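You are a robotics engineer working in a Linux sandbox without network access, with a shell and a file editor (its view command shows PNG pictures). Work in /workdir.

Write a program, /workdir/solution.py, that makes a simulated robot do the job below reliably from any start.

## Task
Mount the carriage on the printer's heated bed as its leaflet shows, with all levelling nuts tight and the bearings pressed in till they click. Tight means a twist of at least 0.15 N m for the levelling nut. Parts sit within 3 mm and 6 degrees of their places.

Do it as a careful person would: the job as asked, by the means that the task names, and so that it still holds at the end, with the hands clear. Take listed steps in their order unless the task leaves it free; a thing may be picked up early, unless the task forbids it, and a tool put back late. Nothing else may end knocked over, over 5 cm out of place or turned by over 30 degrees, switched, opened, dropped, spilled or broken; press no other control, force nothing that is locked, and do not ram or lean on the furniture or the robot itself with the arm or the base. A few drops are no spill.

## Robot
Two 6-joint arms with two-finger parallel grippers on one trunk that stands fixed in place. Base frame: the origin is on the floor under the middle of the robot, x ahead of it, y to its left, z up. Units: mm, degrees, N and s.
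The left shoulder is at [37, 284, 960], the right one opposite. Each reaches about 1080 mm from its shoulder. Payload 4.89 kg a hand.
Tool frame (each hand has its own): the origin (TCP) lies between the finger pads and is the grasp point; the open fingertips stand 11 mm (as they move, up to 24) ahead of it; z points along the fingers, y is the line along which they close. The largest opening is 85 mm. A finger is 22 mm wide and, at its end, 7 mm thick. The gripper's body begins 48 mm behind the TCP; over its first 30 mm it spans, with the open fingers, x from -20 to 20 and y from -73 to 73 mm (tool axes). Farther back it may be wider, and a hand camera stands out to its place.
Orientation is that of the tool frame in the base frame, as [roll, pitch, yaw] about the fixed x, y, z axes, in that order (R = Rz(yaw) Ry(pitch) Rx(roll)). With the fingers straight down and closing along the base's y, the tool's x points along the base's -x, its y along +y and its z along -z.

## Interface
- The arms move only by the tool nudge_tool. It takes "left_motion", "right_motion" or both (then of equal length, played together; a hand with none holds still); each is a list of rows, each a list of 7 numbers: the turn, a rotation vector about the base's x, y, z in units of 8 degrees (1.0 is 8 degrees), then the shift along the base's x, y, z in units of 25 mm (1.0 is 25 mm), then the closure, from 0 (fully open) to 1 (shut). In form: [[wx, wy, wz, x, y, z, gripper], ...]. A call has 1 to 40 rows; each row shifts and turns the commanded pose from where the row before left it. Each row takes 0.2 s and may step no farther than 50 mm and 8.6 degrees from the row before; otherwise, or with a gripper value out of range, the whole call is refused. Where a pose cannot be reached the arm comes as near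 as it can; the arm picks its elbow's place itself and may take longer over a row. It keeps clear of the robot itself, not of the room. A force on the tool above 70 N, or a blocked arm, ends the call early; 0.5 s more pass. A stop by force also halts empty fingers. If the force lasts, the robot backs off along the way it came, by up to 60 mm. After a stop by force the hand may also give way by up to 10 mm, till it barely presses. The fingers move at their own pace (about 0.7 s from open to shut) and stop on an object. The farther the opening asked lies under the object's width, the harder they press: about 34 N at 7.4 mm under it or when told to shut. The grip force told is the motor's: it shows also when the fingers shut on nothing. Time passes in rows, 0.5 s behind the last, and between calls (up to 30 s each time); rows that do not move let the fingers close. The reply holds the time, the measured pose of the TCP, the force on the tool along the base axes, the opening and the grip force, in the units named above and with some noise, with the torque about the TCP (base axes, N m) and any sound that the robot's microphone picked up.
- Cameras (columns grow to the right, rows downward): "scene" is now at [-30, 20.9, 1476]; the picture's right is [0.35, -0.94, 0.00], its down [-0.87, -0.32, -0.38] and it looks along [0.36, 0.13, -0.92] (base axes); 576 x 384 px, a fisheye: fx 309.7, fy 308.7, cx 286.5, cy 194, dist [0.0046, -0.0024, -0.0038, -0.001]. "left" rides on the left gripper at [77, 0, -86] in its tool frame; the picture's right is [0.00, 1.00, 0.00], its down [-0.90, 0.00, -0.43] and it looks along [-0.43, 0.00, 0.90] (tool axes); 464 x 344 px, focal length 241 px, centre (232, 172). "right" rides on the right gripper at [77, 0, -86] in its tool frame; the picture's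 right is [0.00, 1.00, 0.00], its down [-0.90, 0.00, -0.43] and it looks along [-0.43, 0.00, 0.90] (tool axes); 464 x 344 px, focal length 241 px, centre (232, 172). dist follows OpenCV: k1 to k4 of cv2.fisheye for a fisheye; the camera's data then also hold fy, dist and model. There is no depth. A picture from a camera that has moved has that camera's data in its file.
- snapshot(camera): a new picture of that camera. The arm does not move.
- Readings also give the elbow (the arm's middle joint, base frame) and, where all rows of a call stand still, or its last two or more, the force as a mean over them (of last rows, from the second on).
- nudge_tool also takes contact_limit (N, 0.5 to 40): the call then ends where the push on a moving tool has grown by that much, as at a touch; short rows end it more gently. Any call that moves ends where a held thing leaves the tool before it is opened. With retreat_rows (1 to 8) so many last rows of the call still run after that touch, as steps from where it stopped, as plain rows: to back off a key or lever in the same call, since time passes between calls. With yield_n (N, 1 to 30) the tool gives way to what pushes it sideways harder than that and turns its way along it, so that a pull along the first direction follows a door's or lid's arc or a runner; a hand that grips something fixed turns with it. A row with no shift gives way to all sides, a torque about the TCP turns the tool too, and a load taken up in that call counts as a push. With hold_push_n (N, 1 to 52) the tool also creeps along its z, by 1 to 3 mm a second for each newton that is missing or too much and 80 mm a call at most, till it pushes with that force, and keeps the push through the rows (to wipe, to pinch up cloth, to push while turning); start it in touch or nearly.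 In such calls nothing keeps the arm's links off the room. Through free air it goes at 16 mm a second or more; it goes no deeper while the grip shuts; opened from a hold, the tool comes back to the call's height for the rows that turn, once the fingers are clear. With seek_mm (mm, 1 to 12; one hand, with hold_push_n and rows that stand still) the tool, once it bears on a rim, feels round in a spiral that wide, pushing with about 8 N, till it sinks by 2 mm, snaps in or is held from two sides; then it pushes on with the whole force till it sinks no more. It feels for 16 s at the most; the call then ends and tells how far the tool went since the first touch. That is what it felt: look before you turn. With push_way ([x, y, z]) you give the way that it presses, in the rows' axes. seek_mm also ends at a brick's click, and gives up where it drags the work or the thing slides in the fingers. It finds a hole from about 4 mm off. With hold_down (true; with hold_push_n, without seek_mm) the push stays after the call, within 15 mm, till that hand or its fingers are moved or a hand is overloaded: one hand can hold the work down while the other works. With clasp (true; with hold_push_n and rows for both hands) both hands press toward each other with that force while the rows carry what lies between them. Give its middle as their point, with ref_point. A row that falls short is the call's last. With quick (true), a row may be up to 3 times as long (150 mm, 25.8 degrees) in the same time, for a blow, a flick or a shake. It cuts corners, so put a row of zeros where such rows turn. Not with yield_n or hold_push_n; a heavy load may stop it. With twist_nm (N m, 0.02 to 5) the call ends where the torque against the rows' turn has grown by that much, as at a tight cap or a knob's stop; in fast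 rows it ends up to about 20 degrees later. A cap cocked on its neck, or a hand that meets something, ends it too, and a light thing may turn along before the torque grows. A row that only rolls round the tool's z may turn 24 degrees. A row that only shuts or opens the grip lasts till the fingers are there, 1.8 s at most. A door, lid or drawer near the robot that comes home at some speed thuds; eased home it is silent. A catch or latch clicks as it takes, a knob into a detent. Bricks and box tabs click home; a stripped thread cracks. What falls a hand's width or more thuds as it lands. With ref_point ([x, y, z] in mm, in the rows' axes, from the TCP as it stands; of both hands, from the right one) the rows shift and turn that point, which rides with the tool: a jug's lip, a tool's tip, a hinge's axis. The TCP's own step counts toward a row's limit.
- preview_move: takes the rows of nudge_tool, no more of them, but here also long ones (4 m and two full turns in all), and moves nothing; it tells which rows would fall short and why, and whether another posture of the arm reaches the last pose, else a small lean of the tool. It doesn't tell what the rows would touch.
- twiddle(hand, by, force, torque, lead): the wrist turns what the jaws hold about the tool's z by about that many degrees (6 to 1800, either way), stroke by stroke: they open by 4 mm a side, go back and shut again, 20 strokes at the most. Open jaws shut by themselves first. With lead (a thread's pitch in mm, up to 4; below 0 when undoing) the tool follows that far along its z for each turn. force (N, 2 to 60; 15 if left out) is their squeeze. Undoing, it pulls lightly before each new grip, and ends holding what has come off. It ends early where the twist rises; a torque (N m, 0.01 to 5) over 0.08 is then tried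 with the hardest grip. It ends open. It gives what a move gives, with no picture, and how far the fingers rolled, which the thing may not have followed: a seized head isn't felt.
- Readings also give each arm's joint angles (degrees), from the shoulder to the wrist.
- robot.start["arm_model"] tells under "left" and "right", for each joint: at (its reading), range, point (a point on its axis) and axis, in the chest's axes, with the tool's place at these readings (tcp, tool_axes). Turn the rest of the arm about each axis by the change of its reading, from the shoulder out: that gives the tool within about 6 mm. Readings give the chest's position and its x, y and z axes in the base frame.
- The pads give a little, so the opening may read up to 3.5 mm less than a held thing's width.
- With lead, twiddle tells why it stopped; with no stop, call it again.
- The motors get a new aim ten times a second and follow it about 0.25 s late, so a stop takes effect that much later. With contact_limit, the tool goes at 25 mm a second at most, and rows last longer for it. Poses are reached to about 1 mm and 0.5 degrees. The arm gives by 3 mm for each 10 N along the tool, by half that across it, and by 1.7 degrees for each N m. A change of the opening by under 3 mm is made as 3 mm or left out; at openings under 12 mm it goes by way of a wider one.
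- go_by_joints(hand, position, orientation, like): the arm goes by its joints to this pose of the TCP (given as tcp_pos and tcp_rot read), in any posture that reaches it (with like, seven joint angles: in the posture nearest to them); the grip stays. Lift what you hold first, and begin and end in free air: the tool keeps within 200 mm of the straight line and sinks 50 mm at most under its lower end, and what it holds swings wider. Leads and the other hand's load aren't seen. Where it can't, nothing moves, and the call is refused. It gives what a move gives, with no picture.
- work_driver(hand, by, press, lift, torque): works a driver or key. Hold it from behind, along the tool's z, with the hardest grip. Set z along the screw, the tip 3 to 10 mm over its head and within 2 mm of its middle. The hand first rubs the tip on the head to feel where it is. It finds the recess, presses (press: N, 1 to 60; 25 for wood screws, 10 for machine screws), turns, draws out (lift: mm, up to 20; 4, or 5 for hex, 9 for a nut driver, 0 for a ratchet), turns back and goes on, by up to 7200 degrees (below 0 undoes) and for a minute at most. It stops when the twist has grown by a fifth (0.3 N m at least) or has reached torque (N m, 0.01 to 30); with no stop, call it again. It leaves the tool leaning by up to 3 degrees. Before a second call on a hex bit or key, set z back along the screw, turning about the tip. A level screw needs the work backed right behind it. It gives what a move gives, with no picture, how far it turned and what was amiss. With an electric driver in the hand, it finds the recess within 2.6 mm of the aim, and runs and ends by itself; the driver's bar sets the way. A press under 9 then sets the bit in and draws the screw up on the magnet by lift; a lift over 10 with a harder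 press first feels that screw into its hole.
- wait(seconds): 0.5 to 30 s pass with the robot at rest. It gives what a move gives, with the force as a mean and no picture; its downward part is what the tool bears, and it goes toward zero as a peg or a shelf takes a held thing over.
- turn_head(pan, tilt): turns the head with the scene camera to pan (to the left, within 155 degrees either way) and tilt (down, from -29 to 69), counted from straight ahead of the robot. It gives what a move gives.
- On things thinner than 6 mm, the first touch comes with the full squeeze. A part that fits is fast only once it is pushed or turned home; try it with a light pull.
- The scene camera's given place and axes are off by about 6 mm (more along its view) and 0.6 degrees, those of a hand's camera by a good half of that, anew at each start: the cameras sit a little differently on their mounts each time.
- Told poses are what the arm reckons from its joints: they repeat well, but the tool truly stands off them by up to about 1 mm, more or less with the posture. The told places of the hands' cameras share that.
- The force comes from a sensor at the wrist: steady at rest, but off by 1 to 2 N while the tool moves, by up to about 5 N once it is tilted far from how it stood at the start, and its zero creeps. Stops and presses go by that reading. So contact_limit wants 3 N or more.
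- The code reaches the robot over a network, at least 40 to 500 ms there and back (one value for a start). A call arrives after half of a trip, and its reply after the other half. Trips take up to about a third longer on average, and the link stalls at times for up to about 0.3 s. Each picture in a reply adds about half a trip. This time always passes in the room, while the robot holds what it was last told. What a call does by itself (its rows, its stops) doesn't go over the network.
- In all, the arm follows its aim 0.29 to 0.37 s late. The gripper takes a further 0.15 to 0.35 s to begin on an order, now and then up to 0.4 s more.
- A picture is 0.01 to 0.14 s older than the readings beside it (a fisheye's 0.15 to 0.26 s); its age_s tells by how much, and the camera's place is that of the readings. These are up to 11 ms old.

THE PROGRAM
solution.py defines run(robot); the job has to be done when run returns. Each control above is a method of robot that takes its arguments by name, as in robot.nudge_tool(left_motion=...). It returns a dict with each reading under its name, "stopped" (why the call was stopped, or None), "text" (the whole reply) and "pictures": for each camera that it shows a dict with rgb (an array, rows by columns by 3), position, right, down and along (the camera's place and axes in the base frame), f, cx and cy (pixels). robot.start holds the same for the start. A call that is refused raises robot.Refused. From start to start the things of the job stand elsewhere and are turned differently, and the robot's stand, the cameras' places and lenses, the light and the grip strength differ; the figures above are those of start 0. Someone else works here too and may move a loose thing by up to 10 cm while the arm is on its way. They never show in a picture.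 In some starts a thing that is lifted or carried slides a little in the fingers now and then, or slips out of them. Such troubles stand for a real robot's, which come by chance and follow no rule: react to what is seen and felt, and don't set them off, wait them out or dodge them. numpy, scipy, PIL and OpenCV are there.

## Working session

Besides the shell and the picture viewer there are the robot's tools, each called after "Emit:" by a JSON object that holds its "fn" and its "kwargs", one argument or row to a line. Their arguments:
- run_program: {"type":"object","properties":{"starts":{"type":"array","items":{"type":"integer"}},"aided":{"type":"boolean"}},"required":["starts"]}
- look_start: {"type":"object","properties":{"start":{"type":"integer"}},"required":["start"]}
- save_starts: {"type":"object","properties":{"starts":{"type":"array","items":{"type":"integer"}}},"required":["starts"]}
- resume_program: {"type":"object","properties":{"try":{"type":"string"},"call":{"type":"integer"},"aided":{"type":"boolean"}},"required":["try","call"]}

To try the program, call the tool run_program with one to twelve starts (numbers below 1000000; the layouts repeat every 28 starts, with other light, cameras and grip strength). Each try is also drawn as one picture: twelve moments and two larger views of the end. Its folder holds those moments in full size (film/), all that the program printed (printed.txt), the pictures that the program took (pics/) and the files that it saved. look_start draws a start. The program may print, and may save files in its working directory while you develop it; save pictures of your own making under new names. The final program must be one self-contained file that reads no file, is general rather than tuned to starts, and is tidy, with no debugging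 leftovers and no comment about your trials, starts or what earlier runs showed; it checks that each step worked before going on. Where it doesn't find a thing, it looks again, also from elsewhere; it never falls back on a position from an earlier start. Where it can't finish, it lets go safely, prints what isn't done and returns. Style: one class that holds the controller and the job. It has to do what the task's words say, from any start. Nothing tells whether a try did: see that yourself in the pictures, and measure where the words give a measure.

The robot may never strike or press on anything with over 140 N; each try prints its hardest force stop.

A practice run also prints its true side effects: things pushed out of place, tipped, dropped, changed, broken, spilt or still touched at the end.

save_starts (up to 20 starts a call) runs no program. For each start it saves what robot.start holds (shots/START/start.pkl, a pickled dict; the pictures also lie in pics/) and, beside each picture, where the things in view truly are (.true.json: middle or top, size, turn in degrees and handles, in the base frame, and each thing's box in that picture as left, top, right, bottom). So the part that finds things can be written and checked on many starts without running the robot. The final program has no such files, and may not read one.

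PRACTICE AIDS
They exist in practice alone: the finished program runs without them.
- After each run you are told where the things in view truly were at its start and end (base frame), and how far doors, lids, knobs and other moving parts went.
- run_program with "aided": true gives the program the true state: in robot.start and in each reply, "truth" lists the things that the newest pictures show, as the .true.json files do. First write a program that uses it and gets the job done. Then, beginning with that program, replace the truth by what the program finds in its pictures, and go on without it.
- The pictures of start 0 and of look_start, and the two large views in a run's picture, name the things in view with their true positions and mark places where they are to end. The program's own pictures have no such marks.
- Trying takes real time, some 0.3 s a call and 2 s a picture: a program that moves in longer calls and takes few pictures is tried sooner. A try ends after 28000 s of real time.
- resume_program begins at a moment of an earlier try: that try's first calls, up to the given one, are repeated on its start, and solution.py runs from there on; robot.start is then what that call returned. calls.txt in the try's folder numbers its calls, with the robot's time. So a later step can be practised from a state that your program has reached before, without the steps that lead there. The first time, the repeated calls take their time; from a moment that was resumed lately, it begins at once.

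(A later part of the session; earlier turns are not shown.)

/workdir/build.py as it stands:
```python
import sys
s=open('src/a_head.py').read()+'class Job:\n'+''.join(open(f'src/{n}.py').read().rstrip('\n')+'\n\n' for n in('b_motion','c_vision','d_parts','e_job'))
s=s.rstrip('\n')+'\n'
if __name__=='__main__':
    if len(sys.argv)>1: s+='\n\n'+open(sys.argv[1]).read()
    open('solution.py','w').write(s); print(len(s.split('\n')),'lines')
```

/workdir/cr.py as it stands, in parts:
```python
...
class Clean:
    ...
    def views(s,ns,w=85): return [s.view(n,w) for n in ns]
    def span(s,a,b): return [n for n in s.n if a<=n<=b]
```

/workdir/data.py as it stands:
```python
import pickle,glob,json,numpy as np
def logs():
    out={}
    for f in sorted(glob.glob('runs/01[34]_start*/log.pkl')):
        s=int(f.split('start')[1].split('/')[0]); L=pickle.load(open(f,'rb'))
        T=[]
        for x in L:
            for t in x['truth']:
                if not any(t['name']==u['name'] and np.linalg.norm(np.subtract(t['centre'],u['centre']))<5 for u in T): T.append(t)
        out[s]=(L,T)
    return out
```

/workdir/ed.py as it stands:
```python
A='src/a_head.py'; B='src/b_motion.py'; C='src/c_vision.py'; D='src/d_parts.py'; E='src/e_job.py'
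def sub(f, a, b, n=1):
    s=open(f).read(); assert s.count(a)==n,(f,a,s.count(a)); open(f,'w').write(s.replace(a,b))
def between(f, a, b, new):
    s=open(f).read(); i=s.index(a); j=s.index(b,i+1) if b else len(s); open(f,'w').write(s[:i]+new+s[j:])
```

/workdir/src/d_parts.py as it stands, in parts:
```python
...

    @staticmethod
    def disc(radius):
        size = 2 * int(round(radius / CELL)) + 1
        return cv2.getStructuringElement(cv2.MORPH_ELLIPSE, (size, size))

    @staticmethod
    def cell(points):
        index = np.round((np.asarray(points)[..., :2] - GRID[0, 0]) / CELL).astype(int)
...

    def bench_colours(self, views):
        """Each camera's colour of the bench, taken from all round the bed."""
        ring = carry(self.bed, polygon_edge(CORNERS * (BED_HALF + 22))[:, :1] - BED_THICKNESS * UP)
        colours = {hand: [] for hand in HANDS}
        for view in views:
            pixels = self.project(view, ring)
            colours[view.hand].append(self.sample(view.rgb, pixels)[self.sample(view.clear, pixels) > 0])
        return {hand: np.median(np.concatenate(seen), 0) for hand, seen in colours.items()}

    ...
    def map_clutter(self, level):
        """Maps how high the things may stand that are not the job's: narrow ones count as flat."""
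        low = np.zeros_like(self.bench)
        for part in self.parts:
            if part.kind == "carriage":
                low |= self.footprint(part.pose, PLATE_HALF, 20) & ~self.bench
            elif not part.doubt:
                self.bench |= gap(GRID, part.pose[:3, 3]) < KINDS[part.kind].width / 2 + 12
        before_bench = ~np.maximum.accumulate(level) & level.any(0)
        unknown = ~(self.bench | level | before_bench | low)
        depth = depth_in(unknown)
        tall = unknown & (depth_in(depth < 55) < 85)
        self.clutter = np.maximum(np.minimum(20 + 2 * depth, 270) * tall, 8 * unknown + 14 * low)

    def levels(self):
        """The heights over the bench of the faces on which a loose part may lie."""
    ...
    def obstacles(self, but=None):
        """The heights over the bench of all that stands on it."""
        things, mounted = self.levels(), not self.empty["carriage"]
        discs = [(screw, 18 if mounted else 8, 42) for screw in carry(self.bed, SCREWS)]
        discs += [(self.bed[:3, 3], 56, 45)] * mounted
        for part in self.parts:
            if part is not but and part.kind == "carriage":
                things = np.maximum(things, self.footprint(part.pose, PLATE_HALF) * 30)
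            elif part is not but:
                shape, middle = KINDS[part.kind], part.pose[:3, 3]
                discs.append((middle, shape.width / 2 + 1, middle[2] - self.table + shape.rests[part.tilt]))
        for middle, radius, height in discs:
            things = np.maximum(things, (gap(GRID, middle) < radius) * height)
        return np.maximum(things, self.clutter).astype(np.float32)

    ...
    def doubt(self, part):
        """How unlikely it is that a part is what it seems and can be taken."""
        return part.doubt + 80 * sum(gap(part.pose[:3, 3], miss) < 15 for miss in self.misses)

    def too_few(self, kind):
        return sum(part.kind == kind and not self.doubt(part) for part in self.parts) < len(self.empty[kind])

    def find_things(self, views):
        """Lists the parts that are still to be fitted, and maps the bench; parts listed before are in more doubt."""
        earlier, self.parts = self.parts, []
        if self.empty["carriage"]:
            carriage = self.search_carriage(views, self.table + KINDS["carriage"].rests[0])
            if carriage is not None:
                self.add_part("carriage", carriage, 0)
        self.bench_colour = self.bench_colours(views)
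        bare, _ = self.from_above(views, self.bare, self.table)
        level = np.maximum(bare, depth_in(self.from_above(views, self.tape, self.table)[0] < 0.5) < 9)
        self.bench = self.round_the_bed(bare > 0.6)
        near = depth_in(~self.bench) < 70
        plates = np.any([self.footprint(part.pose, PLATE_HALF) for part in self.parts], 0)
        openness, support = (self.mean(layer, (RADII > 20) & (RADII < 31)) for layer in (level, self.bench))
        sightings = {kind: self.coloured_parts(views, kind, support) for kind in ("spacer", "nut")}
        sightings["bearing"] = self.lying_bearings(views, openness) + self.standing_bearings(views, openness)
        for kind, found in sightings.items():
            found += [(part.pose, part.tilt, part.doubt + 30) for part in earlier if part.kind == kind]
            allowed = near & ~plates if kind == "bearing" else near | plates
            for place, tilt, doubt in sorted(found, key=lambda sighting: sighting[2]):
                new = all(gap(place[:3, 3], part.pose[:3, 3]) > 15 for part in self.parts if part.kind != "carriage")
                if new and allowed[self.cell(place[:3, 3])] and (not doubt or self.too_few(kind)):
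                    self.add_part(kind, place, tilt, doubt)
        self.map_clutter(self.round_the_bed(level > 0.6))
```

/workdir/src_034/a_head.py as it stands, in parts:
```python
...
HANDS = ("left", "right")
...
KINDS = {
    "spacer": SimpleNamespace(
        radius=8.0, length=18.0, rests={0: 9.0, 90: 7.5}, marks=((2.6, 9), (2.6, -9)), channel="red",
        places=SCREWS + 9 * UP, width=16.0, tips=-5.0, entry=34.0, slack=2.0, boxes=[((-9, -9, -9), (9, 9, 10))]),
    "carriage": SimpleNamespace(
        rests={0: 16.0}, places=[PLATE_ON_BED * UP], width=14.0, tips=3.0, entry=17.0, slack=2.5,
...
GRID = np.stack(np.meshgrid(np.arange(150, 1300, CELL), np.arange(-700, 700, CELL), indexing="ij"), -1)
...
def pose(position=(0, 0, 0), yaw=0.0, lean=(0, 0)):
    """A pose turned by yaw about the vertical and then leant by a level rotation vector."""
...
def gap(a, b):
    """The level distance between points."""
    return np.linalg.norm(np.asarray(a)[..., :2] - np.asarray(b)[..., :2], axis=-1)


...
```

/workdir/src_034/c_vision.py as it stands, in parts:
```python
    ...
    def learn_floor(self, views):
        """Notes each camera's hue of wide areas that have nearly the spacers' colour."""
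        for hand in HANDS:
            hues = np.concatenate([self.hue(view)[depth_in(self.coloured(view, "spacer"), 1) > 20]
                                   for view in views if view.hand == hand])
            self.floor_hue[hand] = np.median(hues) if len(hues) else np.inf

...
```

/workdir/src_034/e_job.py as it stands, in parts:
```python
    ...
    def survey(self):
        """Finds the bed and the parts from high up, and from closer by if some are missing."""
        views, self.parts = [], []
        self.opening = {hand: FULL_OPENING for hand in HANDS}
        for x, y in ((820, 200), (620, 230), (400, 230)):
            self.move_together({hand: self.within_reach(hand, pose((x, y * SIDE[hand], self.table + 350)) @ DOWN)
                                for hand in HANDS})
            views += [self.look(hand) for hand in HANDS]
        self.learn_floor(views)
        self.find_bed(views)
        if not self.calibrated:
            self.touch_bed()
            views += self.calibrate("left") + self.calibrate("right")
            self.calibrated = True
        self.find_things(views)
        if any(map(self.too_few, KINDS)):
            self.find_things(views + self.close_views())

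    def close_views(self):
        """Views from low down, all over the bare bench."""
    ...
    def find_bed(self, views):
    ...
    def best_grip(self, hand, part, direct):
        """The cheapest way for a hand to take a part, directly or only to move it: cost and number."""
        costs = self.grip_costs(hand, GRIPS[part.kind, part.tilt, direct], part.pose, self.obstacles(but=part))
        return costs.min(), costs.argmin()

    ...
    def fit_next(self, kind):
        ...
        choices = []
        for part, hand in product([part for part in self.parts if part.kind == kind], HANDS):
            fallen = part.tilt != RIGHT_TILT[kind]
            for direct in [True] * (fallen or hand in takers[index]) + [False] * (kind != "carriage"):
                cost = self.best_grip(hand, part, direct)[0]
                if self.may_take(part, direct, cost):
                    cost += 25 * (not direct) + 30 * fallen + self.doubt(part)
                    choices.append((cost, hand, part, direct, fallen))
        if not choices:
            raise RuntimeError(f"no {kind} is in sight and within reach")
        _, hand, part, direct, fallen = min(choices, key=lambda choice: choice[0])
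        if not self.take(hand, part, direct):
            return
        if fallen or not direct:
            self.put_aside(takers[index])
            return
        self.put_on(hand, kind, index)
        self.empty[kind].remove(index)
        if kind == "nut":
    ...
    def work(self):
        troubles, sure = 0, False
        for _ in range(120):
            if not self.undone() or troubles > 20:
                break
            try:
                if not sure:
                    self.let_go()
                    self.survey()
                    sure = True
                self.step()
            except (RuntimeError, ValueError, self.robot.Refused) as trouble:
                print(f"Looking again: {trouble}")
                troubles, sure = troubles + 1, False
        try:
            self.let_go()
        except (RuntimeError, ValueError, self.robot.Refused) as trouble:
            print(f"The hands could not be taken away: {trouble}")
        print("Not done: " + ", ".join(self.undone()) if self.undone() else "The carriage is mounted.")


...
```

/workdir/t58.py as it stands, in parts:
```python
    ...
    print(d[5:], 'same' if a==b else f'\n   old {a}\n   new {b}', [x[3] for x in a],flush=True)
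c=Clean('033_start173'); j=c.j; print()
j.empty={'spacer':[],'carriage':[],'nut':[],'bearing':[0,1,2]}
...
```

View /workdir/v2.png

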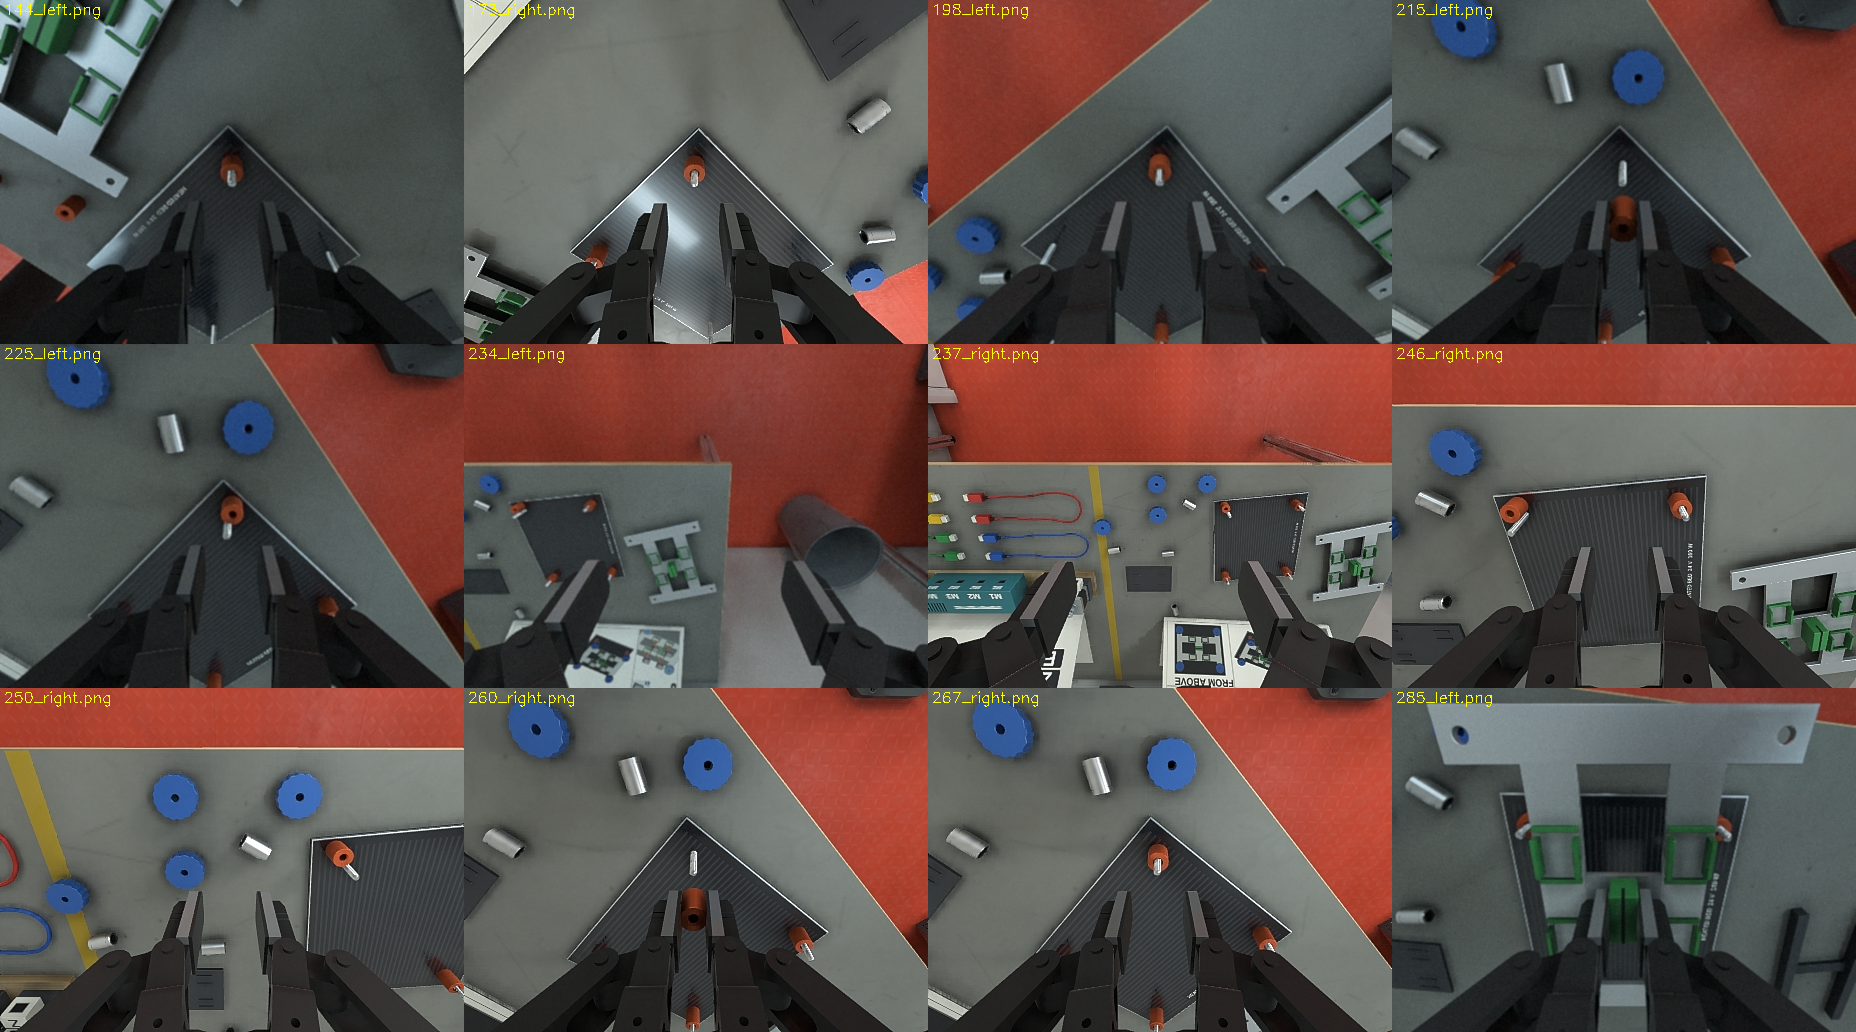

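View /workdir/v.png

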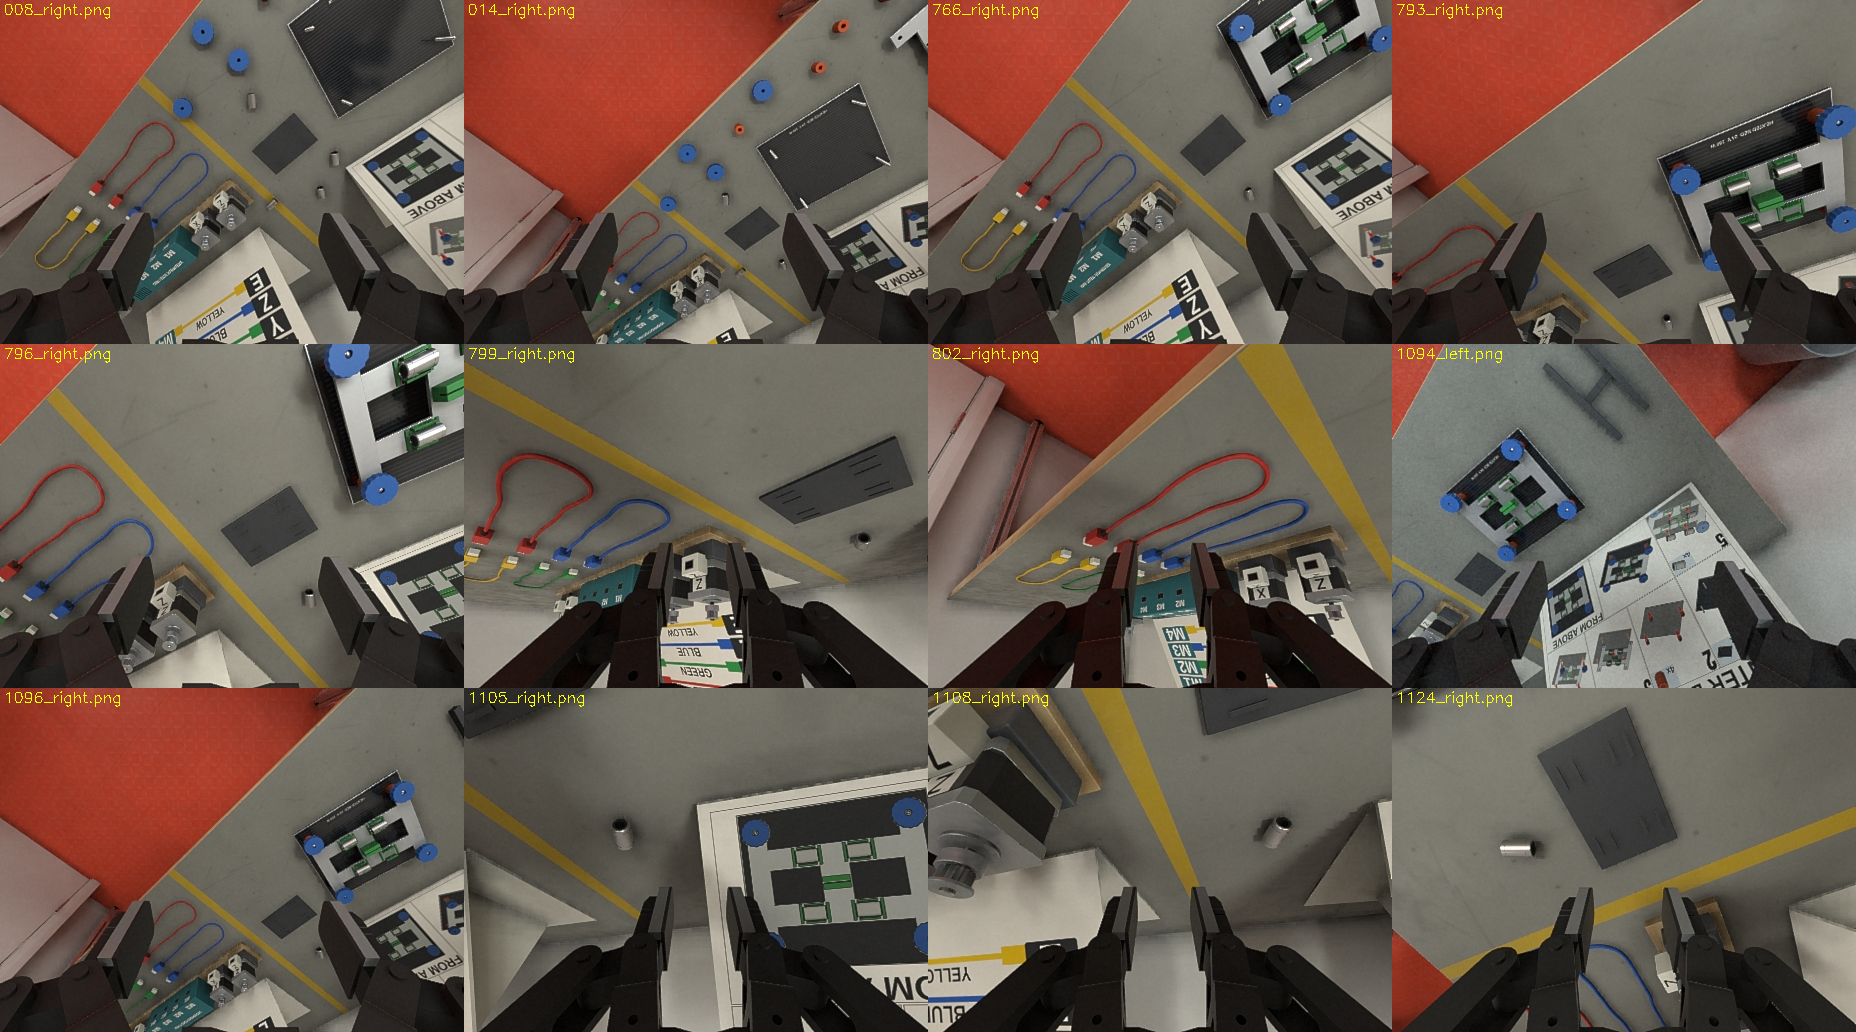

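```bash
cd /workdir && cat > t59.py <<'E'
from cr import *
c=Clean('034_start201'); j=c.j
print()
def L(j):
    out=[]
    for p in j.parts:
        if p.kind=='bearing':
            cs=[int(j.best_grip(h,p,d)[0]) for h in HANDS for d in (True,False)]
            out.append((*p.pose[:2,3].round().astype(int).tolist(),p.tilt,int(p.doubt),cs))
    return out
j.find_things(c.views(c.n[:12])); print('first',L(j))
j.empty={'spacer':[],'carriage':[],'nut':[],'bearing':[0,1,2]}
maps=[]
for a,b,n in ((580,612,3),(670,703,2),(764,796,1),(807,839,1),(892,925,1),(936,969,1),(1089,1101,1)):
    j.empty['bearing']=list(range(n)); j.parts=[]
    V=c.views(c.span(a,b)); j.learn_floor(V[:6]); j.find_bed(V[:6]); j.find_things(V[:6]); print(a,'high',L(j)); maps.append(j.clutter.copy())
    if len(V)>6: j.find_things(V); print(a,'close',L(j)); maps.append(j.clutter.copy())
pickle.dump(maps,open('maps.pkl','wb'))
E
python3 t59.py
```

```text
cal 0.97 cal 0.94 
first [(814, -170, 90, 0, [1019, 11, 2, 2]), (926, -2, 90, 0, [1021, 33, 1021, 25]), (1004, -16, 90, 0, [1047, 1025, 1043, 21]), (1026, -120, 90, 15, [1069, 1047, 1037, 22]), (974, 76, 90, 167, [1026, 764, 1047, 1030]), (1096, 46, 90, 177, [1067, 1049, 1078, 1049]), (956, 38, 90, 188, [1025, 522, 1035, 419])]
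580 high [(922, -2, 90, 0, [1020, 31, 1020, 29]), (1000, -16, 90, 46, [1045, 1024, 1042, 272]), (1026, -118, 90, 47, [1069, 1043, 1037, 23]), (466, 184, 180, 53, [6, 3, 15, 3]), (944, 34, 90, 147, [1022, 460, 1032, 460]), (952, 96, 90, 185, [1017, 747, 1044, 747])]
580 close [(924, -2, 90, 0, [1020, 34, 1021, 25]), (828, 422, 180, 18, [625, 625, 1021, 1021]), (1028, 24, 90, 22, [1048, 1023, 1056, 1031]), (996, -18, 90, 34, [1044, 354, 1040, 272]), (894, -312, 180, 43, [1011, 1011, 24, 10]), (906, -286, 180, 44, [1009, 1009, 12, 9]), (850, -312, 180, 49, [1004, 1004, 0, 0]), (968, -34, 180, 49, [9, 9, 1, 1]), (1026, -118, 90, 50, [1070, 1042, 1037, 31]), (998, -112, 180, 52, [1004, 1004, 0, 0]), (466, 184, 180, 83, [2, 2, 15, 3]), (904, -252, 90, 85, [1060, 1044, 11, 11]), (768, 464, 90, 98, [159, 159, 1078, 1053]), (946, 34, 90, 145, [1022, 437, 1033, 429]), (952, 96, 90, 215, [1017, 734, 1044, 734])]
670 high [(1026, -120, 90, 0, [1069, 1047, 1037, 15]), (998, -18, 90, 17, [1045, 364, 1041, 242]), (952, 96, 90, 82, [1017, 729, 1044, 728]), (942, 34, 90, 137, [1022, 446, 1031, 456])]
670 close [(996, -18, 90, 9, [1043, 371, 1039, 310]), (1026, -120, 90, 28, [1069, 1047, 1037, 57]), (828, 422, 180, 31, [626, 626, 1021, 1021]), (1030, 24, 90, 36, [1049, 1023, 1056, 1031]), (718, 368, 90, 41, [414, 394, 1042, 445]), (388, 170, 180, 50, [0, 0, 0, 0]), (914, -294, 180, 53, [1012, 1012, 4, 2]), (944, 34, 90, 77, [1021, 411, 1032, 407]), (952, 96, 90, 112, [1017, 717, 1044, 717]), (768, 466, 90, 119, [172, 172, 1079, 1052]), (1082, 56, 90, 122, [1063, 1035, 1076, 1061]), (624, 410, 90, 179, [1, 1, 1040, 14]), (1002, -150, 90, 181, [1067, 1052, 1028, 203])]
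764 high [(998, -18, 90, 50, [1045, 1023, 1041, 252]), (952, 96, 90, 91, [1017, 727, 1044, 726]), (944, 34, 90, 133, [1022, 444, 1032, 444])]
764 close [(1030, 24, 90, 30, [1049, 1023, 1056, 1031]), (388, 170, 180, 32, [0, 0, 0, 0]), (968, -34, 180, 40, [10, 10, 1, 1]), (912, -292, 180, 40, [1011, 1011, 9, 9]), (894, -312, 180, 41, [1011, 1011, 30, 11]), (852, -310, 180, 42, [1004, 1004, 0, 0]), (766, 468, 90, 68, [85, 85, 1079, 1053]), (1154, 8, 90, 72, [1090, 1065, 1092, 1068]), (998, -18, 90, 80, [1045, 1023, 1041, 260]), (904, -252, 90, 91, [1060, 1044, 11, 11]), (952, 96, 90, 121, [1017, 717, 1044, 717]), (944, 34, 90, 138, [1021, 408, 1032, 405]), (722, 372, 90, 181, [528, 425, 1044, 494]), (1028, -134, 90, 188, [1072, 1056, 1037, 83])]
807 high [(996, -18, 90, 18, [1044, 360, 1040, 278]), (944, 34, 90, 121, [1022, 443, 1032, 442]), (952, 96, 90, 136, [1017, 724, 1044, 723])]
807 close [(996, -18, 90, 0, [1044, 278, 1040, 79])]
892 high [(998, -18, 90, 0, [1045, 197, 1041, 62])]
892 close [(998, -18, 90, 30, [1045, 346, 1041, 237]), (656, -64, 180, 31, [2, 0, 1, 1]), (388, 170, 180, 32, [0, 0, 0, 0]), (828, 422, 180, 38, [641, 641, 1021, 1021]), (914, -294, 180, 49, [1012, 1012, 9, 8]), (1026, 24, 90, 49, [1048, 1022, 1055, 1030]), (892, -310, 180, 51, [1010, 1010, 20, 10]), (850, -312, 180, 53, [1004, 1004, 0, 0]), (1150, 12, 90, 93, [1089, 1065, 1091, 1066]), (946, 34, 90, 139, [1022, 415, 1033, 412]), (768, 464, 90, 165, [155, 155, 1078, 1062]), (722, 372, 90, 166, [547, 403, 1044, 480]), (1030, -132, 90, 184, [1073, 1056, 1038, 48])]
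936 high [(998, -18, 90, 83, [1045, 368, 1041, 271]), (944, 34, 90, 134, [1022, 455, 1032, 455])]
936 close [(1030, 24, 90, 0, [1049, 1023, 1056, 1031])]
1089 high [(998, -18, 90, 0, [1045, 297, 1041, 78])]
```

```bash
cd /workdir && python3 - <<'E'
from ed import *
sub(D,'''        """The heights over the bench of all that stands on it."""
        things, mounted = self.levels(), not self.empty["carriage"]
''','''        """The heights over the bench of all that stands on it, but for the part that is to be taken."""
        things, clutter, mounted = self.levels(), self.clutter, not self.empty["carriage"]
''')
sub(D,'''                discs.append((middle, shape.width / 2 + 1, middle[2] - self.table + shape.rests[part.tilt]))
''','''                discs.append((middle, shape.width / 2 + 1, middle[2] - self.table + shape.rests[part.tilt]))
            elif part.kind != "carriage" and part.doubt < 100:
                clutter = clutter * ~self.covered(part)
''')
sub(D,'return np.maximum(things, self.clutter).astype(np.float32)','return np.maximum(things, clutter).astype(np.float32)')
sub(D,'''                self.bench |= gap(GRID, part.pose[:3, 3]) < KINDS[part.kind].width / 2 + 12
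''','''                self.bench |= self.covered(part)
''')
sub(D,'''    def bench_colours(self, views):
''','''    @staticmethod
    def covered(part):
        """What of the map a small part and its shadow cover."""
        return gap(GRID, part.pose[:3, 3]) < KINDS[part.kind].width / 2 + 12

    def bench_colours(self, views):
''')
sub(E,'''        if not choices:
''','''        if not choices:
            self.misses += [part.pose[:3, 3] for part in self.parts if part.kind == kind and not self.doubt(part)]
''')
sub(E,'troubles > 20','troubles > 30')
E
grep -n "misses" src/*.py; python3 t59.py
```

```text
src/b_motion.py:17:        self.misses = []
src/d_parts.py:196:        return part.doubt + 80 * sum(gap(part.pose[:3, 3], miss) < 15 for miss in self.misses)
src/e_job.py:172:        A place where nothing is found stays among the misses, a grip that fails among the bumps.
src/e_job.py:179:            self.misses.append(guess[:3, 3])
src/e_job.py:181:            self.misses.pop()
src/e_job.py:193:            self.misses.append(part.pose[:3, 3])
src/e_job.py:497:            self.misses += [part.pose[:3, 3] for part in self.parts if part.kind == kind and not self.doubt(part)]
cal 0.97 cal 0.94 
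first [(814, -170, 90, 0, [1019, 11, 2, 2]), (926, -2, 90, 0, [1021, 33, 1021, 25]), (1004, -16, 90, 0, [1047, 1025, 1043, 21]), (1026, -120, 90, 15, [1069, 1047, 1037, 14]), (974, 76, 90, 167, [1026, 764, 1047, 1030]), (1096, 46, 90, 177, [1067, 1049, 1078, 1049]), (956, 38, 90, 188, [1025, 522, 1035, 419])]
580 high [(922, -2, 90, 0, [1020, 31, 1020, 29]), (1000, -16, 90, 46, [1045, 1024, 1042, 85]), (1026, -118, 90, 47, [1069, 1043, 1037, 18]), (466, 184, 180, 53, [3, 1, 8, 3]), (944, 34, 90, 147, [1022, 460, 1032, 460]), (952, 96, 90, 185, [1017, 747, 1044, 747])]
580 close [(924, -2, 90, 0, [1020, 34, 1021, 25]), (828, 422, 180, 18, [425, 425, 1021, 1021]), (1028, 24, 90, 22, [1048, 1023, 1056, 1031]), (996, -18, 90, 34, [1044, 319, 1040, 91]), (894, -312, 180, 43, [1011, 1011, 16, 9]), (906, -286, 180, 44, [1009, 1009, 11, 8]), (850, -312, 180, 49, [1004, 1004, 0, 0]), (968, -34, 180, 49, [5, 5, 1, 1]), (1026, -118, 90, 50, [1070, 1042, 1037, 29]), (998, -112, 180, 52, [1004, 1004, 0, 0]), (466, 184, 180, 83, [1, 1, 8, 3]), (904, -252, 90, 85, [1060, 1044, 9, 9]), (768, 464, 90, 98, [85, 85, 1078, 1053]), (946, 34, 90, 145, [1022, 437, 1033, 429]), (952, 96, 90, 215, [1017, 734, 1044, 734])]
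670 high [(1026, -120, 90, 0, [1069, 1047, 1037, 15]), (998, -18, 90, 17, [1045, 314, 1041, 88]), (952, 96, 90, 82, [1017, 477, 1044, 477]), (942, 34, 90, 137, [1022, 446, 1031, 456])]
670 close [(996, -18, 90, 9, [1043, 334, 1039, 108]), (1026, -120, 90, 28, [1069, 1047, 1037, 56]), (828, 422, 180, 31, [426, 426, 1021, 1021]), (1030, 24, 90, 36, [1049, 1023, 1056, 1031]), (718, 368, 90, 41, [295, 268, 1042, 267]), (388, 170, 180, 50, [0, 0, 0, 0]), (914, -294, 180, 53, [1012, 1012, 3, 1]), (944, 34, 90, 77, [1021, 198, 1032, 197]), (952, 96, 90, 112, [1017, 717, 1044, 717]), (768, 466, 90, 119, [172, 172, 1079, 1052]), (1082, 56, 90, 122, [1063, 1035, 1076, 1061]), (624, 410, 90, 179, [1, 1, 1040, 14]), (1002, -150, 90, 181, [1067, 1052, 1028, 203])]
764 high [(998, -18, 90, 50, [1045, 1023, 1041, 83]), (952, 96, 90, 91, [1017, 475, 1044, 475]), (944, 34, 90, 133, [1022, 444, 1032, 444])]
764 close [(1030, 24, 90, 30, [1049, 1023, 1056, 1031]), (388, 170, 180, 32, [0, 0, 0, 0]), (968, -34, 180, 40, [8, 8, 0, 0]), (912, -292, 180, 40, [1011, 1011, 8, 8]), (894, -312, 180, 41, [1011, 1011, 17, 10]), (852, -310, 180, 42, [1004, 1004, 0, 0]), (766, 468, 90, 68, [56, 56, 1079, 1053]), (1154, 8, 90, 72, [1090, 1065, 1092, 1068]), (998, -18, 90, 80, [1045, 1023, 1041, 83]), (904, -252, 90, 91, [1060, 1044, 9, 9]), (952, 96, 90, 121, [1017, 717, 1044, 717]), (944, 34, 90, 138, [1021, 408, 1032, 405]), (722, 372, 90, 181, [528, 425, 1044, 494]), (1028, -134, 90, 188, [1072, 1056, 1037, 83])]
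807 high [(996, -18, 90, 18, [1044, 305, 1040, 91]), (944, 34, 90, 121, [1022, 443, 1032, 442]), (952, 96, 90, 136, [1017, 724, 1044, 723])]
807 close [(996, -18, 90, 0, [1044, 278, 1040, 79])]
892 high [(998, -18, 90, 0, [1045, 197, 1041, 62])]
892 close [(998, -18, 90, 30, [1045, 292, 1041, 91]), (656, -64, 180, 31, [2, 0, 1, 1]), (388, 170, 180, 32, [0, 0, 0, 0]), (828, 422, 180, 38, [440, 440, 1021, 1021]), (914, -294, 180, 49, [1012, 1012, 8, 7]), (1026, 24, 90, 49, [1048, 1022, 1055, 1030]), (892, -310, 180, 51, [1010, 1010, 13, 9]), (850, -312, 180, 53, [1004, 1004, 0, 0]), (1150, 12, 90, 93, [1089, 1065, 1091, 1066]), (946, 34, 90, 139, [1022, 415, 1033, 412]), (768, 464, 90, 165, [155, 155, 1078, 1062]), (722, 372, 90, 166, [547, 403, 1044, 480]), (1030, -132, 90, 184, [1073, 1056, 1038, 48])]
936 high [(998, -18, 90, 83, [1045, 321, 1041, 87]), (944, 34, 90, 134, [1022, 455, 1032, 455])]
936 close [(1030, 24, 90, 0, [1049, 1023, 1056, 1031])]
1089 high [(998, -18, 90, 0, [1045, 297, 1041, 78])]
```

```bash
cd /workdir && python3 - <<'E'
from ed import *
sub(D,'''    def find_things(self, views):
        """Lists the parts that are still to be fitted, and maps the bench; parts listed before are in more doubt."""
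''','''    def find_things(self, views, known):
        """Lists the parts that are still to be fitted, and maps the bench.

        Parts that only the last list has are in more doubt; those seen where a known part lay are in none.
        """
''')
sub(D,'''            allowed = near & ~plates if kind == "bearing" else near | plates
''','''            spots = [part.pose[:3, 3] for part in known if part.kind == kind]
            found = [(place, tilt, doubt * all(gap(place[:3, 3], spot) > 12 for spot in spots))
                     for place, tilt, doubt in found]
            allowed = near & ~plates if kind == "bearing" else near | plates
''')
sub(D,'''        views, self.parts = [], []
''','''        known = [part for part in self.parts if not self.doubt(part)]
        views, self.parts = [], []
''')
sub(D,'''        self.find_things(views)
''','''        self.find_things(views, known)
''')
sub(D,'self.find_things(views + self.close_views())','self.find_things(views + self.close_views(), known)')
E
cat > t60.py <<'E'
from cr import *
def L(j):
    return [(*p.pose[:2,3].round().astype(int).tolist(),p.tilt,int(p.doubt),int(min(j.best_grip(h,p,False)[0] for h in HANDS))) for p in j.parts if p.kind=='bearing']
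for name,spans in (('034_start201',((580,612,3),(670,703,2),(764,796,1),(807,839,1),(936,969,1))),('033_start173',((591,630,3),(686,725,2),(782,815,1)))):
    c=Clean(name); j=c.j; print()
    j.find_things(c.views(c.n[:12]),[]); print('first',L(j))
    j.empty={'spacer':[],'carriage':[],'nut':[],'bearing':[0,1,2]}
    for a,b,n in spans:
        j.empty['bearing']=list(range(n)); known=[p for p in j.parts if not j.doubt(p)]; j.parts=[]
        V=c.views(c.span(a,b)); j.learn_floor(V[:6]); j.find_bed(V[:6]); j.find_things(V[:6],known); print(a,'high',L(j))
        if j.too_few('bearing'): j.find_things(V,known); print(a,'close',L(j))
E
python3 t60.py; cat mock.py | head -60
```

```text
cal 0.97 cal 0.94 
first [(814, -170, 90, 0, 2), (926, -2, 90, 0, 25), (1004, -16, 90, 0, 21), (1026, -120, 90, 15, 14), (974, 76, 90, 167, 764), (1096, 46, 90, 177, 1049), (956, 38, 90, 188, 419)]
580 high [(922, -2, 90, 0, 29), (1000, -16, 90, 0, 74), (1026, -118, 90, 47, 18), (466, 184, 180, 53, 1), (944, 34, 90, 147, 460), (952, 96, 90, 185, 747)]
580 close [(924, -2, 90, 0, 25), (996, -18, 90, 0, 79), (828, 422, 180, 18, 425), (1028, 24, 90, 22, 1023), (894, -312, 180, 43, 9), (906, -286, 180, 44, 8), (850, -312, 180, 49, 0), (968, -34, 180, 49, 1), (1026, -118, 90, 50, 29), (998, -112, 180, 52, 0), (466, 184, 180, 83, 1), (904, -252, 90, 85, 9), (768, 464, 90, 98, 85), (946, 34, 90, 145, 429), (952, 96, 90, 215, 734)]
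670 high [(998, -18, 90, 0, 79), (1026, -120, 90, 0, 15)]
764 high [(998, -18, 90, 0, 72)]
807 high [(996, -18, 90, 0, 80)]
936 high [(998, -18, 90, 0, 76)]
cal 0.96 cal 0.95 
first [(812, -170, 90, 0, 2), (926, -4, 90, 0, 26), (1002, -18, 90, 0, 21), (1028, -122, 90, 0, 22)]
591 high [(922, -4, 90, 0, 25), (1000, -18, 90, 0, 71), (1028, -122, 90, 0, 19)]
686 high [(922, -4, 90, 0, 20), (1030, -122, 90, 0, 24)]
782 high [(1028, -122, 90, 0, 17)]
from vt import *
import copy,traceback
D=logs(); M_=pickle.load(open('cal.pkl','rb'))
N={'linear bearing':'bearing','levelling nut':'nut','silicone spacer':'spacer','bed carriage':'carriage'}
class Rob:
    Refused=ValueError
    def __init__(s,T):
        s.T=T; s.p={h:pose((400,300*SIDE[h],1020))@DOWN for h in HANDS}; s.w={h:85. for h in HANDS}; s.t=0; s.worst={}; s.job=None
        s.start=s.rd(); s.start['pictures']={}
        for h in HANDS:
            c=s.p[h]@M; s.start['pictures'][h]=dict(position=c[:3,3],right=c[:3,0],down=c[:3,1],along=c[:3,2])
    def rd(s):
        r=dict(stopped=None,text='snap',time=s.t)
        for h in HANDS:
            r[h+'_tcp_pos']=list(s.p[h][:3,3]); r[h+'_tcp_rot']=list(Rotation.from_matrix(s.p[h][:3,:3]).as_euler('xyz',degrees=True))
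            r[h+'_grip_width']=s.w[h]+(7 if s.w[h]<17 or 25<s.w[h]<26.1 else 0); r[h+'_wrist_torque']=[0,0,0]
        return r
    def note(s,k,v): s.worst[k]=max(s.worst.get(k,-1e9),round(float(v),1))
    def nudge_tool(s,**k):
        for h in HANDS:
            rows=k.get(h+'_motion',[]); assert len(rows)<=40
            for r in rows:
                r=np.array(r); assert np.linalg.norm(r[3:6])<=2.0 and (np.linalg.norm(r[:3])*8<=8.6 or (not r[[0,1,3,4,5]].any() and abs(r[2])<=3)),r
                s.p[h]=s.p[h].copy(); s.p[h][:3,:3]=Rotation.from_rotvec(r[:3]*8,degrees=True).as_matrix()@s.p[h][:3,:3]; s.p[h][:3,3]+=25*r[3:6]; s.w[h]=85*(1-r[6])
                st,sp,wr=Job.posture(h,s.p[h]); s.note("wrist",740-wr); s.note('stretch',st); s.note('spin',abs(sp))
                P=carry(s.p[h],hand_outline(s.w[h]))
                if s.job.held and s.job.held.kind=='carriage' and s.job.held.hand==h: P=np.r_[P,carry(s.p[h]@s.job.held.grip,CORNERS*PLATE_HALF-4*UP)]
                s.note('table',740-P[:,2].min())
                for t in s.T:
                    if 'leaflet' in t['name']:
                        yaw=t['yaw']; L=(P-t['centre'])@pose(yaw=yaw)[:3,:3]
                        ax=0 if t['size'][0]<t['size'][1] else 1
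                        sg=np.sign(np.array(t['centre'])@pose(yaw=yaw)[:3,ax]); d=L[:,ax]*sg+t['size'][ax]/2-(P[:,2]-740)*0.5
                        lv=np.minimum.reduce([d,t['size'][1-ax]/2-abs(L[:,1-ax]),1005-P[:,2]]).max(); s.note('leaflet',lv); lv>-3 and s.job.log.append('!%.0f@%s'%(lv,sys._getframe(2).f_code.co_name))
        s.t+=0.9+0.2*max(len(k.get(h+'_motion',[])) for h in HANDS)
        return s.rd()
    def wait(s,seconds): s.t+=.9; return s.rd()
class Mock(Job):
    def look(s,h): s.robot.t+=1.5
    def survey(s):
        if s.calibrated: raise KeyError('resurvey')
        s.calibrated=True; s.mount,s.bed,_=copy.deepcopy(M_[s.s]); s.learn_floor(views(s,D[s.s][0],['A','B','cal'])); s.find_things(views(s,D[s.s][0],['A','B','cal']))
        if any(map(s.too_few,KINDS)):
            s.log.append('CLOSE'); s.find_things(views(s,D[s.s][0],['A','B','cal','fine']))
        for p in s.parts:
            t=min((t for t in s.robot.T if N.get(t['name'])==p.kind),key=lambda t:gap(t['centre'],p.pose[:3,3])); e=gap(t['centre'],p.pose[:3,3])
            ey=wrap(split(p.pose)[1]-t['yaw']-90,180)*(p.kind=='bearing')
            if e>7 or p.doubt or abs(ey)>18: s.log.append('[%s e%.0f y%.0f d%.0f]'%(p.kind[0],e,ey,p.doubt))
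    def search_part(s,*a): raise TypeError
    def inspect(s,h,part,tool):
        p=part.pose
        try: Job.inspect(s,h,part,tool)
        except (TypeError,AttributeError): pass
        part.pose=p
    def locate_bed(s,v): pass
    def locate_carriage(s,v,g,sp): return g
    def without(s,v,t): return v
    def without_floor(s,v): return v and Job.without_floor(s,v)
    def check_hold(s,v): pass
    def locate_clips(s,v): passTraceback (most recent call last):
  File "<stdin>", line 16, in <module>
  File "/workdir/ed.py", line 3, in sub
    s=open(f).read(); assert s.count(a)==n,(f,a,s.count(a)); open(f,'w').write(s.replace(a,b))
                             ^^^^^^^^^^^^^
AssertionError: ('src/d_parts.py', '        views, self.parts = [], []\n', 0)
```

```bash
cd /workdir && grep -n "find_things\|views, self.parts" src/*.py && python3 - <<'E'
from ed import *
sub(E,'''        views, self.parts = [], []
''','''        known = [part for part in self.parts if not self.doubt(part)]
        views, self.parts = [], []
''')
sub(E,'''        self.find_things(views)
''','''        self.find_things(views, known)
''')
sub(E,'self.find_things(views + self.close_views())','self.find_things(views + self.close_views(), known)')
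E
python3 build.py && diff solution_034.py solution.py; awk 'length>120' solution.py | wc -l; python3 -c "import solution; print('imports')"
sed -i "s/\['A','B','cal'\])); *$/&/; s/s.find_things(views(s,D\[s.s\]\[0\],\['A','B','cal'\]))/s.find_things(views(s,D[s.s][0],['A','B','cal']),[])/; s/s.find_things(views(s,D\[s.s\]\[0\],\['A','B','cal','fine'\]))/s.find_things(views(s,D[s.s][0],['A','B','cal','fine']),[])/" mock.py; sed -n 60,100p mock.py
```

```text
src/d_parts.py:201:    def find_things(self, views, known):
src/e_job.py:5:        views, self.parts = [], []
src/e_job.py:17:        self.find_things(views)
src/e_job.py:19:            self.find_things(views + self.close_views())
1488 lines
702a703,707
>     @staticmethod
>     def covered(part):
>         """What of the map a small part and its shadow cover."""
>         return gap(GRID, part.pose[:3, 3]) < KINDS[part.kind].width / 2 + 12
> 
737c742
<                 self.bench |= gap(GRID, part.pose[:3, 3]) < KINDS[part.kind].width / 2 + 12
---
>                 self.bench |= self.covered(part)
754,755c759,760
<         """The heights over the bench of all that stands on it."""
<         things, mounted = self.levels(), not self.empty["carriage"]
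---
>         """The heights over the bench of all that stands on it, but for the part that is to be taken."""
>         things, clutter, mounted = self.levels(), self.clutter, not self.empty["carriage"]
763a769,770
>             elif part.kind != "carriage" and part.doubt < 100:
>                 clutter = clutter * ~self.covered(part)
766c773
<         return np.maximum(things, self.clutter).astype(np.float32)
---
>         return np.maximum(things, clutter).astype(np.float32)
880,881c887,891
<     def find_things(self, views):
<         """Lists the parts that are still to be fitted, and maps the bench; parts listed before are in more doubt."""
---
>     def find_things(self, views, known):
>         """Lists the parts that are still to be fitted, and maps the bench.
> 
>         Parts that only the last list has are in more doubt; those seen where a known part lay are in none.
>         """
897a908,910
>             spots = [part.pose[:3, 3] for part in known if part.kind == kind]
>             found = [(place, tilt, doubt * all(gap(place[:3, 3], spot) > 12 for spot in spots))
>                      for place, tilt, doubt in found]
908a922
>         known = [part for part in self.parts if not self.doubt(part)]
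921c935
<         self.find_things(views)
---
>         self.find_things(views, known)
923c937
<             self.find_things(views + self.close_views())
---
>             self.find_things(views + self.close_views(), known)
1400a1415
>             self.misses += [part.pose[:3, 3] for part in self.parts if part.kind == kind and not self.doubt(part)]
1453c1468
<             if not self.undone() or troubles > 20:
---
>             if not self.undone() or troubles > 30:
0
imports
    def locate_clips(s,v): pass
    def confirm(s,*a): s.unconfirmed=None
    def tighten(s,h,i,run_down): s.robot.t+=70 if run_down else 6; s.release(h)
    def take(s,h,part,direct):
        final=direct
        c,n=s.best_grip(h,part,final); t=part.pose@GRIPS[part.kind,part.tilt,final].tool[n]
        s.log.append('%s%s%s'%(h[0].upper(),part.kind[0],'' if final else '~%d'%round(np.linalg.norm(split(t@DOWN)[2])))+('(%.0f)'%c if c>15 else ''))
        return Job.take(s,h,part,final)
    def set_down(s,t):
        Job.set_down(s,t); p=s.parts.pop(); p.pose[2,3]+=3; s.log.append('room%.0f'%depth_in(s.bench&(s.obstacles()==0))[s.cell(p.pose[:3,3])]); s.parts.append(p)
    def pull_bed(s,sh): s.log.append('PULL%d,%d'%tuple(sh[:2])); Job.pull_bed(s,sh)
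for s in ([int(a) for a in sys.argv[1:]] or D) if __name__=='__main__' else []:
    r=Rob(D[s][1]); j=Mock(r); r.job=j; j.s=s; j.log=[]; t0=time.time()
    try: j.work()
    except Exception: traceback.print_exc(limit=-2)
    print(s%28,' '.join(j.log),r.worst,'t%.0f cpu%.0f'%(r.t,time.time()-t0),flush=True)
```

```bash
cd /workdir && rm -rf src_035 && cp -r src src_035 && cp solution.py solution_035.py && python3 - <<'E'
from vt import *
print(sorted((s%28,s) for s in logs()))
E
(timeout 500 python3 mock.py > m4.txt 2>&1; cut -c1-260 m4.txt)
```

```text
[(0, 28), (1, 29), (5, 33), (8, 36), (9, 37), (13, 41), (14, 42), (16, 44), (18, 46), (19, 47), (20, 48), (22, 50), (23, 51), (25, 53), (26, 54), (27, 55)]
The carriage is mounted.
13 [b e4 y42 d0] [b e410 y-60 d0] Rs Ls Ls Ls Lc Rn Ln Rn Rn Lb Rb Rb Rb~5(27) room46 Rb {'wrist': -266.1, 'stretch': 807.6, 'spin': 116.3, 'table': 0.5, 'leaflet': -65.2} t835 cpu41
The carriage is mounted.
14 CLOSE [b e3 y33 d0] [b e7 y10 d0] [b e10 y9 d30] [b e294 y81 d35] [b e169 y9 d38] [b e140 y9 d48] [b e135 y81 d70] [b e88 y81 d79] [b e251 y-75 d168] [b e158 y33 d181] Ls Rs Rs Rs Rc Rn Rn Rn Rn~35(21) room45 Rn Rb Lb Lb Rb~15 room48 Rb {'wrist': -167.4, 's
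The carriage is mounted.
16 [b e3 y29 d0] [b e4 y-21 d0] [b e3 y-23 d0] Rs~0 room46 Ls~0 room46 Rs~0 room39 Lb~0 room46 PULL-116,-32 Ls Rs Rs Ls Lc Ln Rn Rn Rn~15 room45 Ln Lb Rb Rb Rb~25(23) room43 Rb {'wrist': -206.0, 'stretch': 811.7, 'spin': 129.9, 'table': 0.5, 'leaflet': -28.4} 
The carriage is mounted.
20 CLOSE [b e3 y40 d0] [b e6 y-13 d5] [b e126 y56 d23] [b e66 y56 d38] [b e92 y56 d40] [b e15 y-6 d47] [b e122 y35 d50] [b e377 y-6 d112] [b e427 y-30 d144] [b e37 y-4 d163] Rs~0 room46 Rn~0 room46 PULL-48,12 Rs Ls Ls Ls Lc Rn Rn~0 room46 Ln Rn~10 room60 Rn Rn
The carriage is mounted.
0 [b e2 y-26 d0] PULL-12,-8 Rs Ls Ls Rs Lc Rn Rn~0 room48 Ln Rn Rn Lb Rb Rb Rb {'wrist': -267.0, 'stretch': 807.9, 'spin': 155.8, 'table': -0.8, 'leaflet': -21.6} t868 cpu24
The carriage is mounted.
1 [b e3 y41 d0] Rs Ls Ls Rs~15 room50 Rs Lc Rn Ln Rn Rn Lb Rb Rb~10 room49 Rb Lb~10 room51 Lb {'wrist': -236.4, 'stretch': 807.8, 'spin': 158.9, 'table': 0.8, 'leaflet': -36.0} t911 cpu27
The carriage is mounted.
5 [b e10 y-6 d0] [b e466 y74 d0] Rs Rs Ls Ls Rc Rn Rn Rn Rn Rb Rb~30(21) room47 Rb Rb~15(26) room48 Lb Rb~30(76) room46 Rb {'wrist': -185.9, 'stretch': 807.7, 'spin': 146.3, 'table': 0.8, 'leaflet': -10.2} t891 cpu31
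The carriage is mounted.
8 [b e3 y-25 d0] [b e10 y18 d0] Ls Ls Ls Rs Rc Rn Rn Rn Rn~5 room49 Rn Rb Lb Lb Rb {'wrist': -257.7, 'stretch': 803.5, 'spin': 158.5, 'table': -0.3, 'leaflet': -4.9} t822 cpu25
The carriage is mounted.
9 PULL-12,0 Rs Ls Rs Rs~15 room46 Rs Lc Rn Rn~0 room48 Ln Rn Rn~5 room48 Rn Rb Rb Rb(23) Rb~10 room49 Rb {'wrist': -235.5, 'stretch': 807.9, 'spin': 119.2, 'table': 0.8, 'leaflet': -35.3} t942 cpu29
The carriage is mounted.
18 CLOSE [b e1 y19 d0] Rs~0 room48 Ln~0 room38 PULL-72,32 Rs Ls Rs Ls Lc Rn Ln Rn Rn Rb Lb Rb Rb~15(33) room45 Rb {'wrist': -234.1, 'stretch': 807.3, 'spin': 131.4, 'table': 0.5, 'leaflet': -13.4} t954 cpu32
The carriage is mounted.
19 [b e9 y-23 d0] Rs Ls Ls Ls Lc Rn Rn~0 room46 Ln Rn Ln~5 room46 Rn Rb Rb Rb Rb~10(17) room47 Rb {'wrist': -248.4, 'stretch': 807.5, 'spin': 159.2, 'table': 0.8, 'leaflet': -14.6} t897 cpu26
The carriage is mounted.
22 [b e4 y-19 d0] [b e5 y19 d0] Rs Rs Rs Rs~10 room48 Rs Lc Rn Rn Rn Rn~20(17) room46 Rn Rb Rb Rb Rb {'wrist': -232.2, 'stretch': 807.5, 'spin': 152.0, 'table': -0.4, 'leaflet': -13.7} t851 cpu26
The carriage is mounted.
23 Ls Ls Ls Ls Lc Rn Rn Rn Rn~15 room48 Rn Rb Rb Rb Rb {'wrist': -234.4, 'stretch': 807.3, 'spin': 157.6, 'table': -0.3, 'leaflet': -15.6} t827 cpu27
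```

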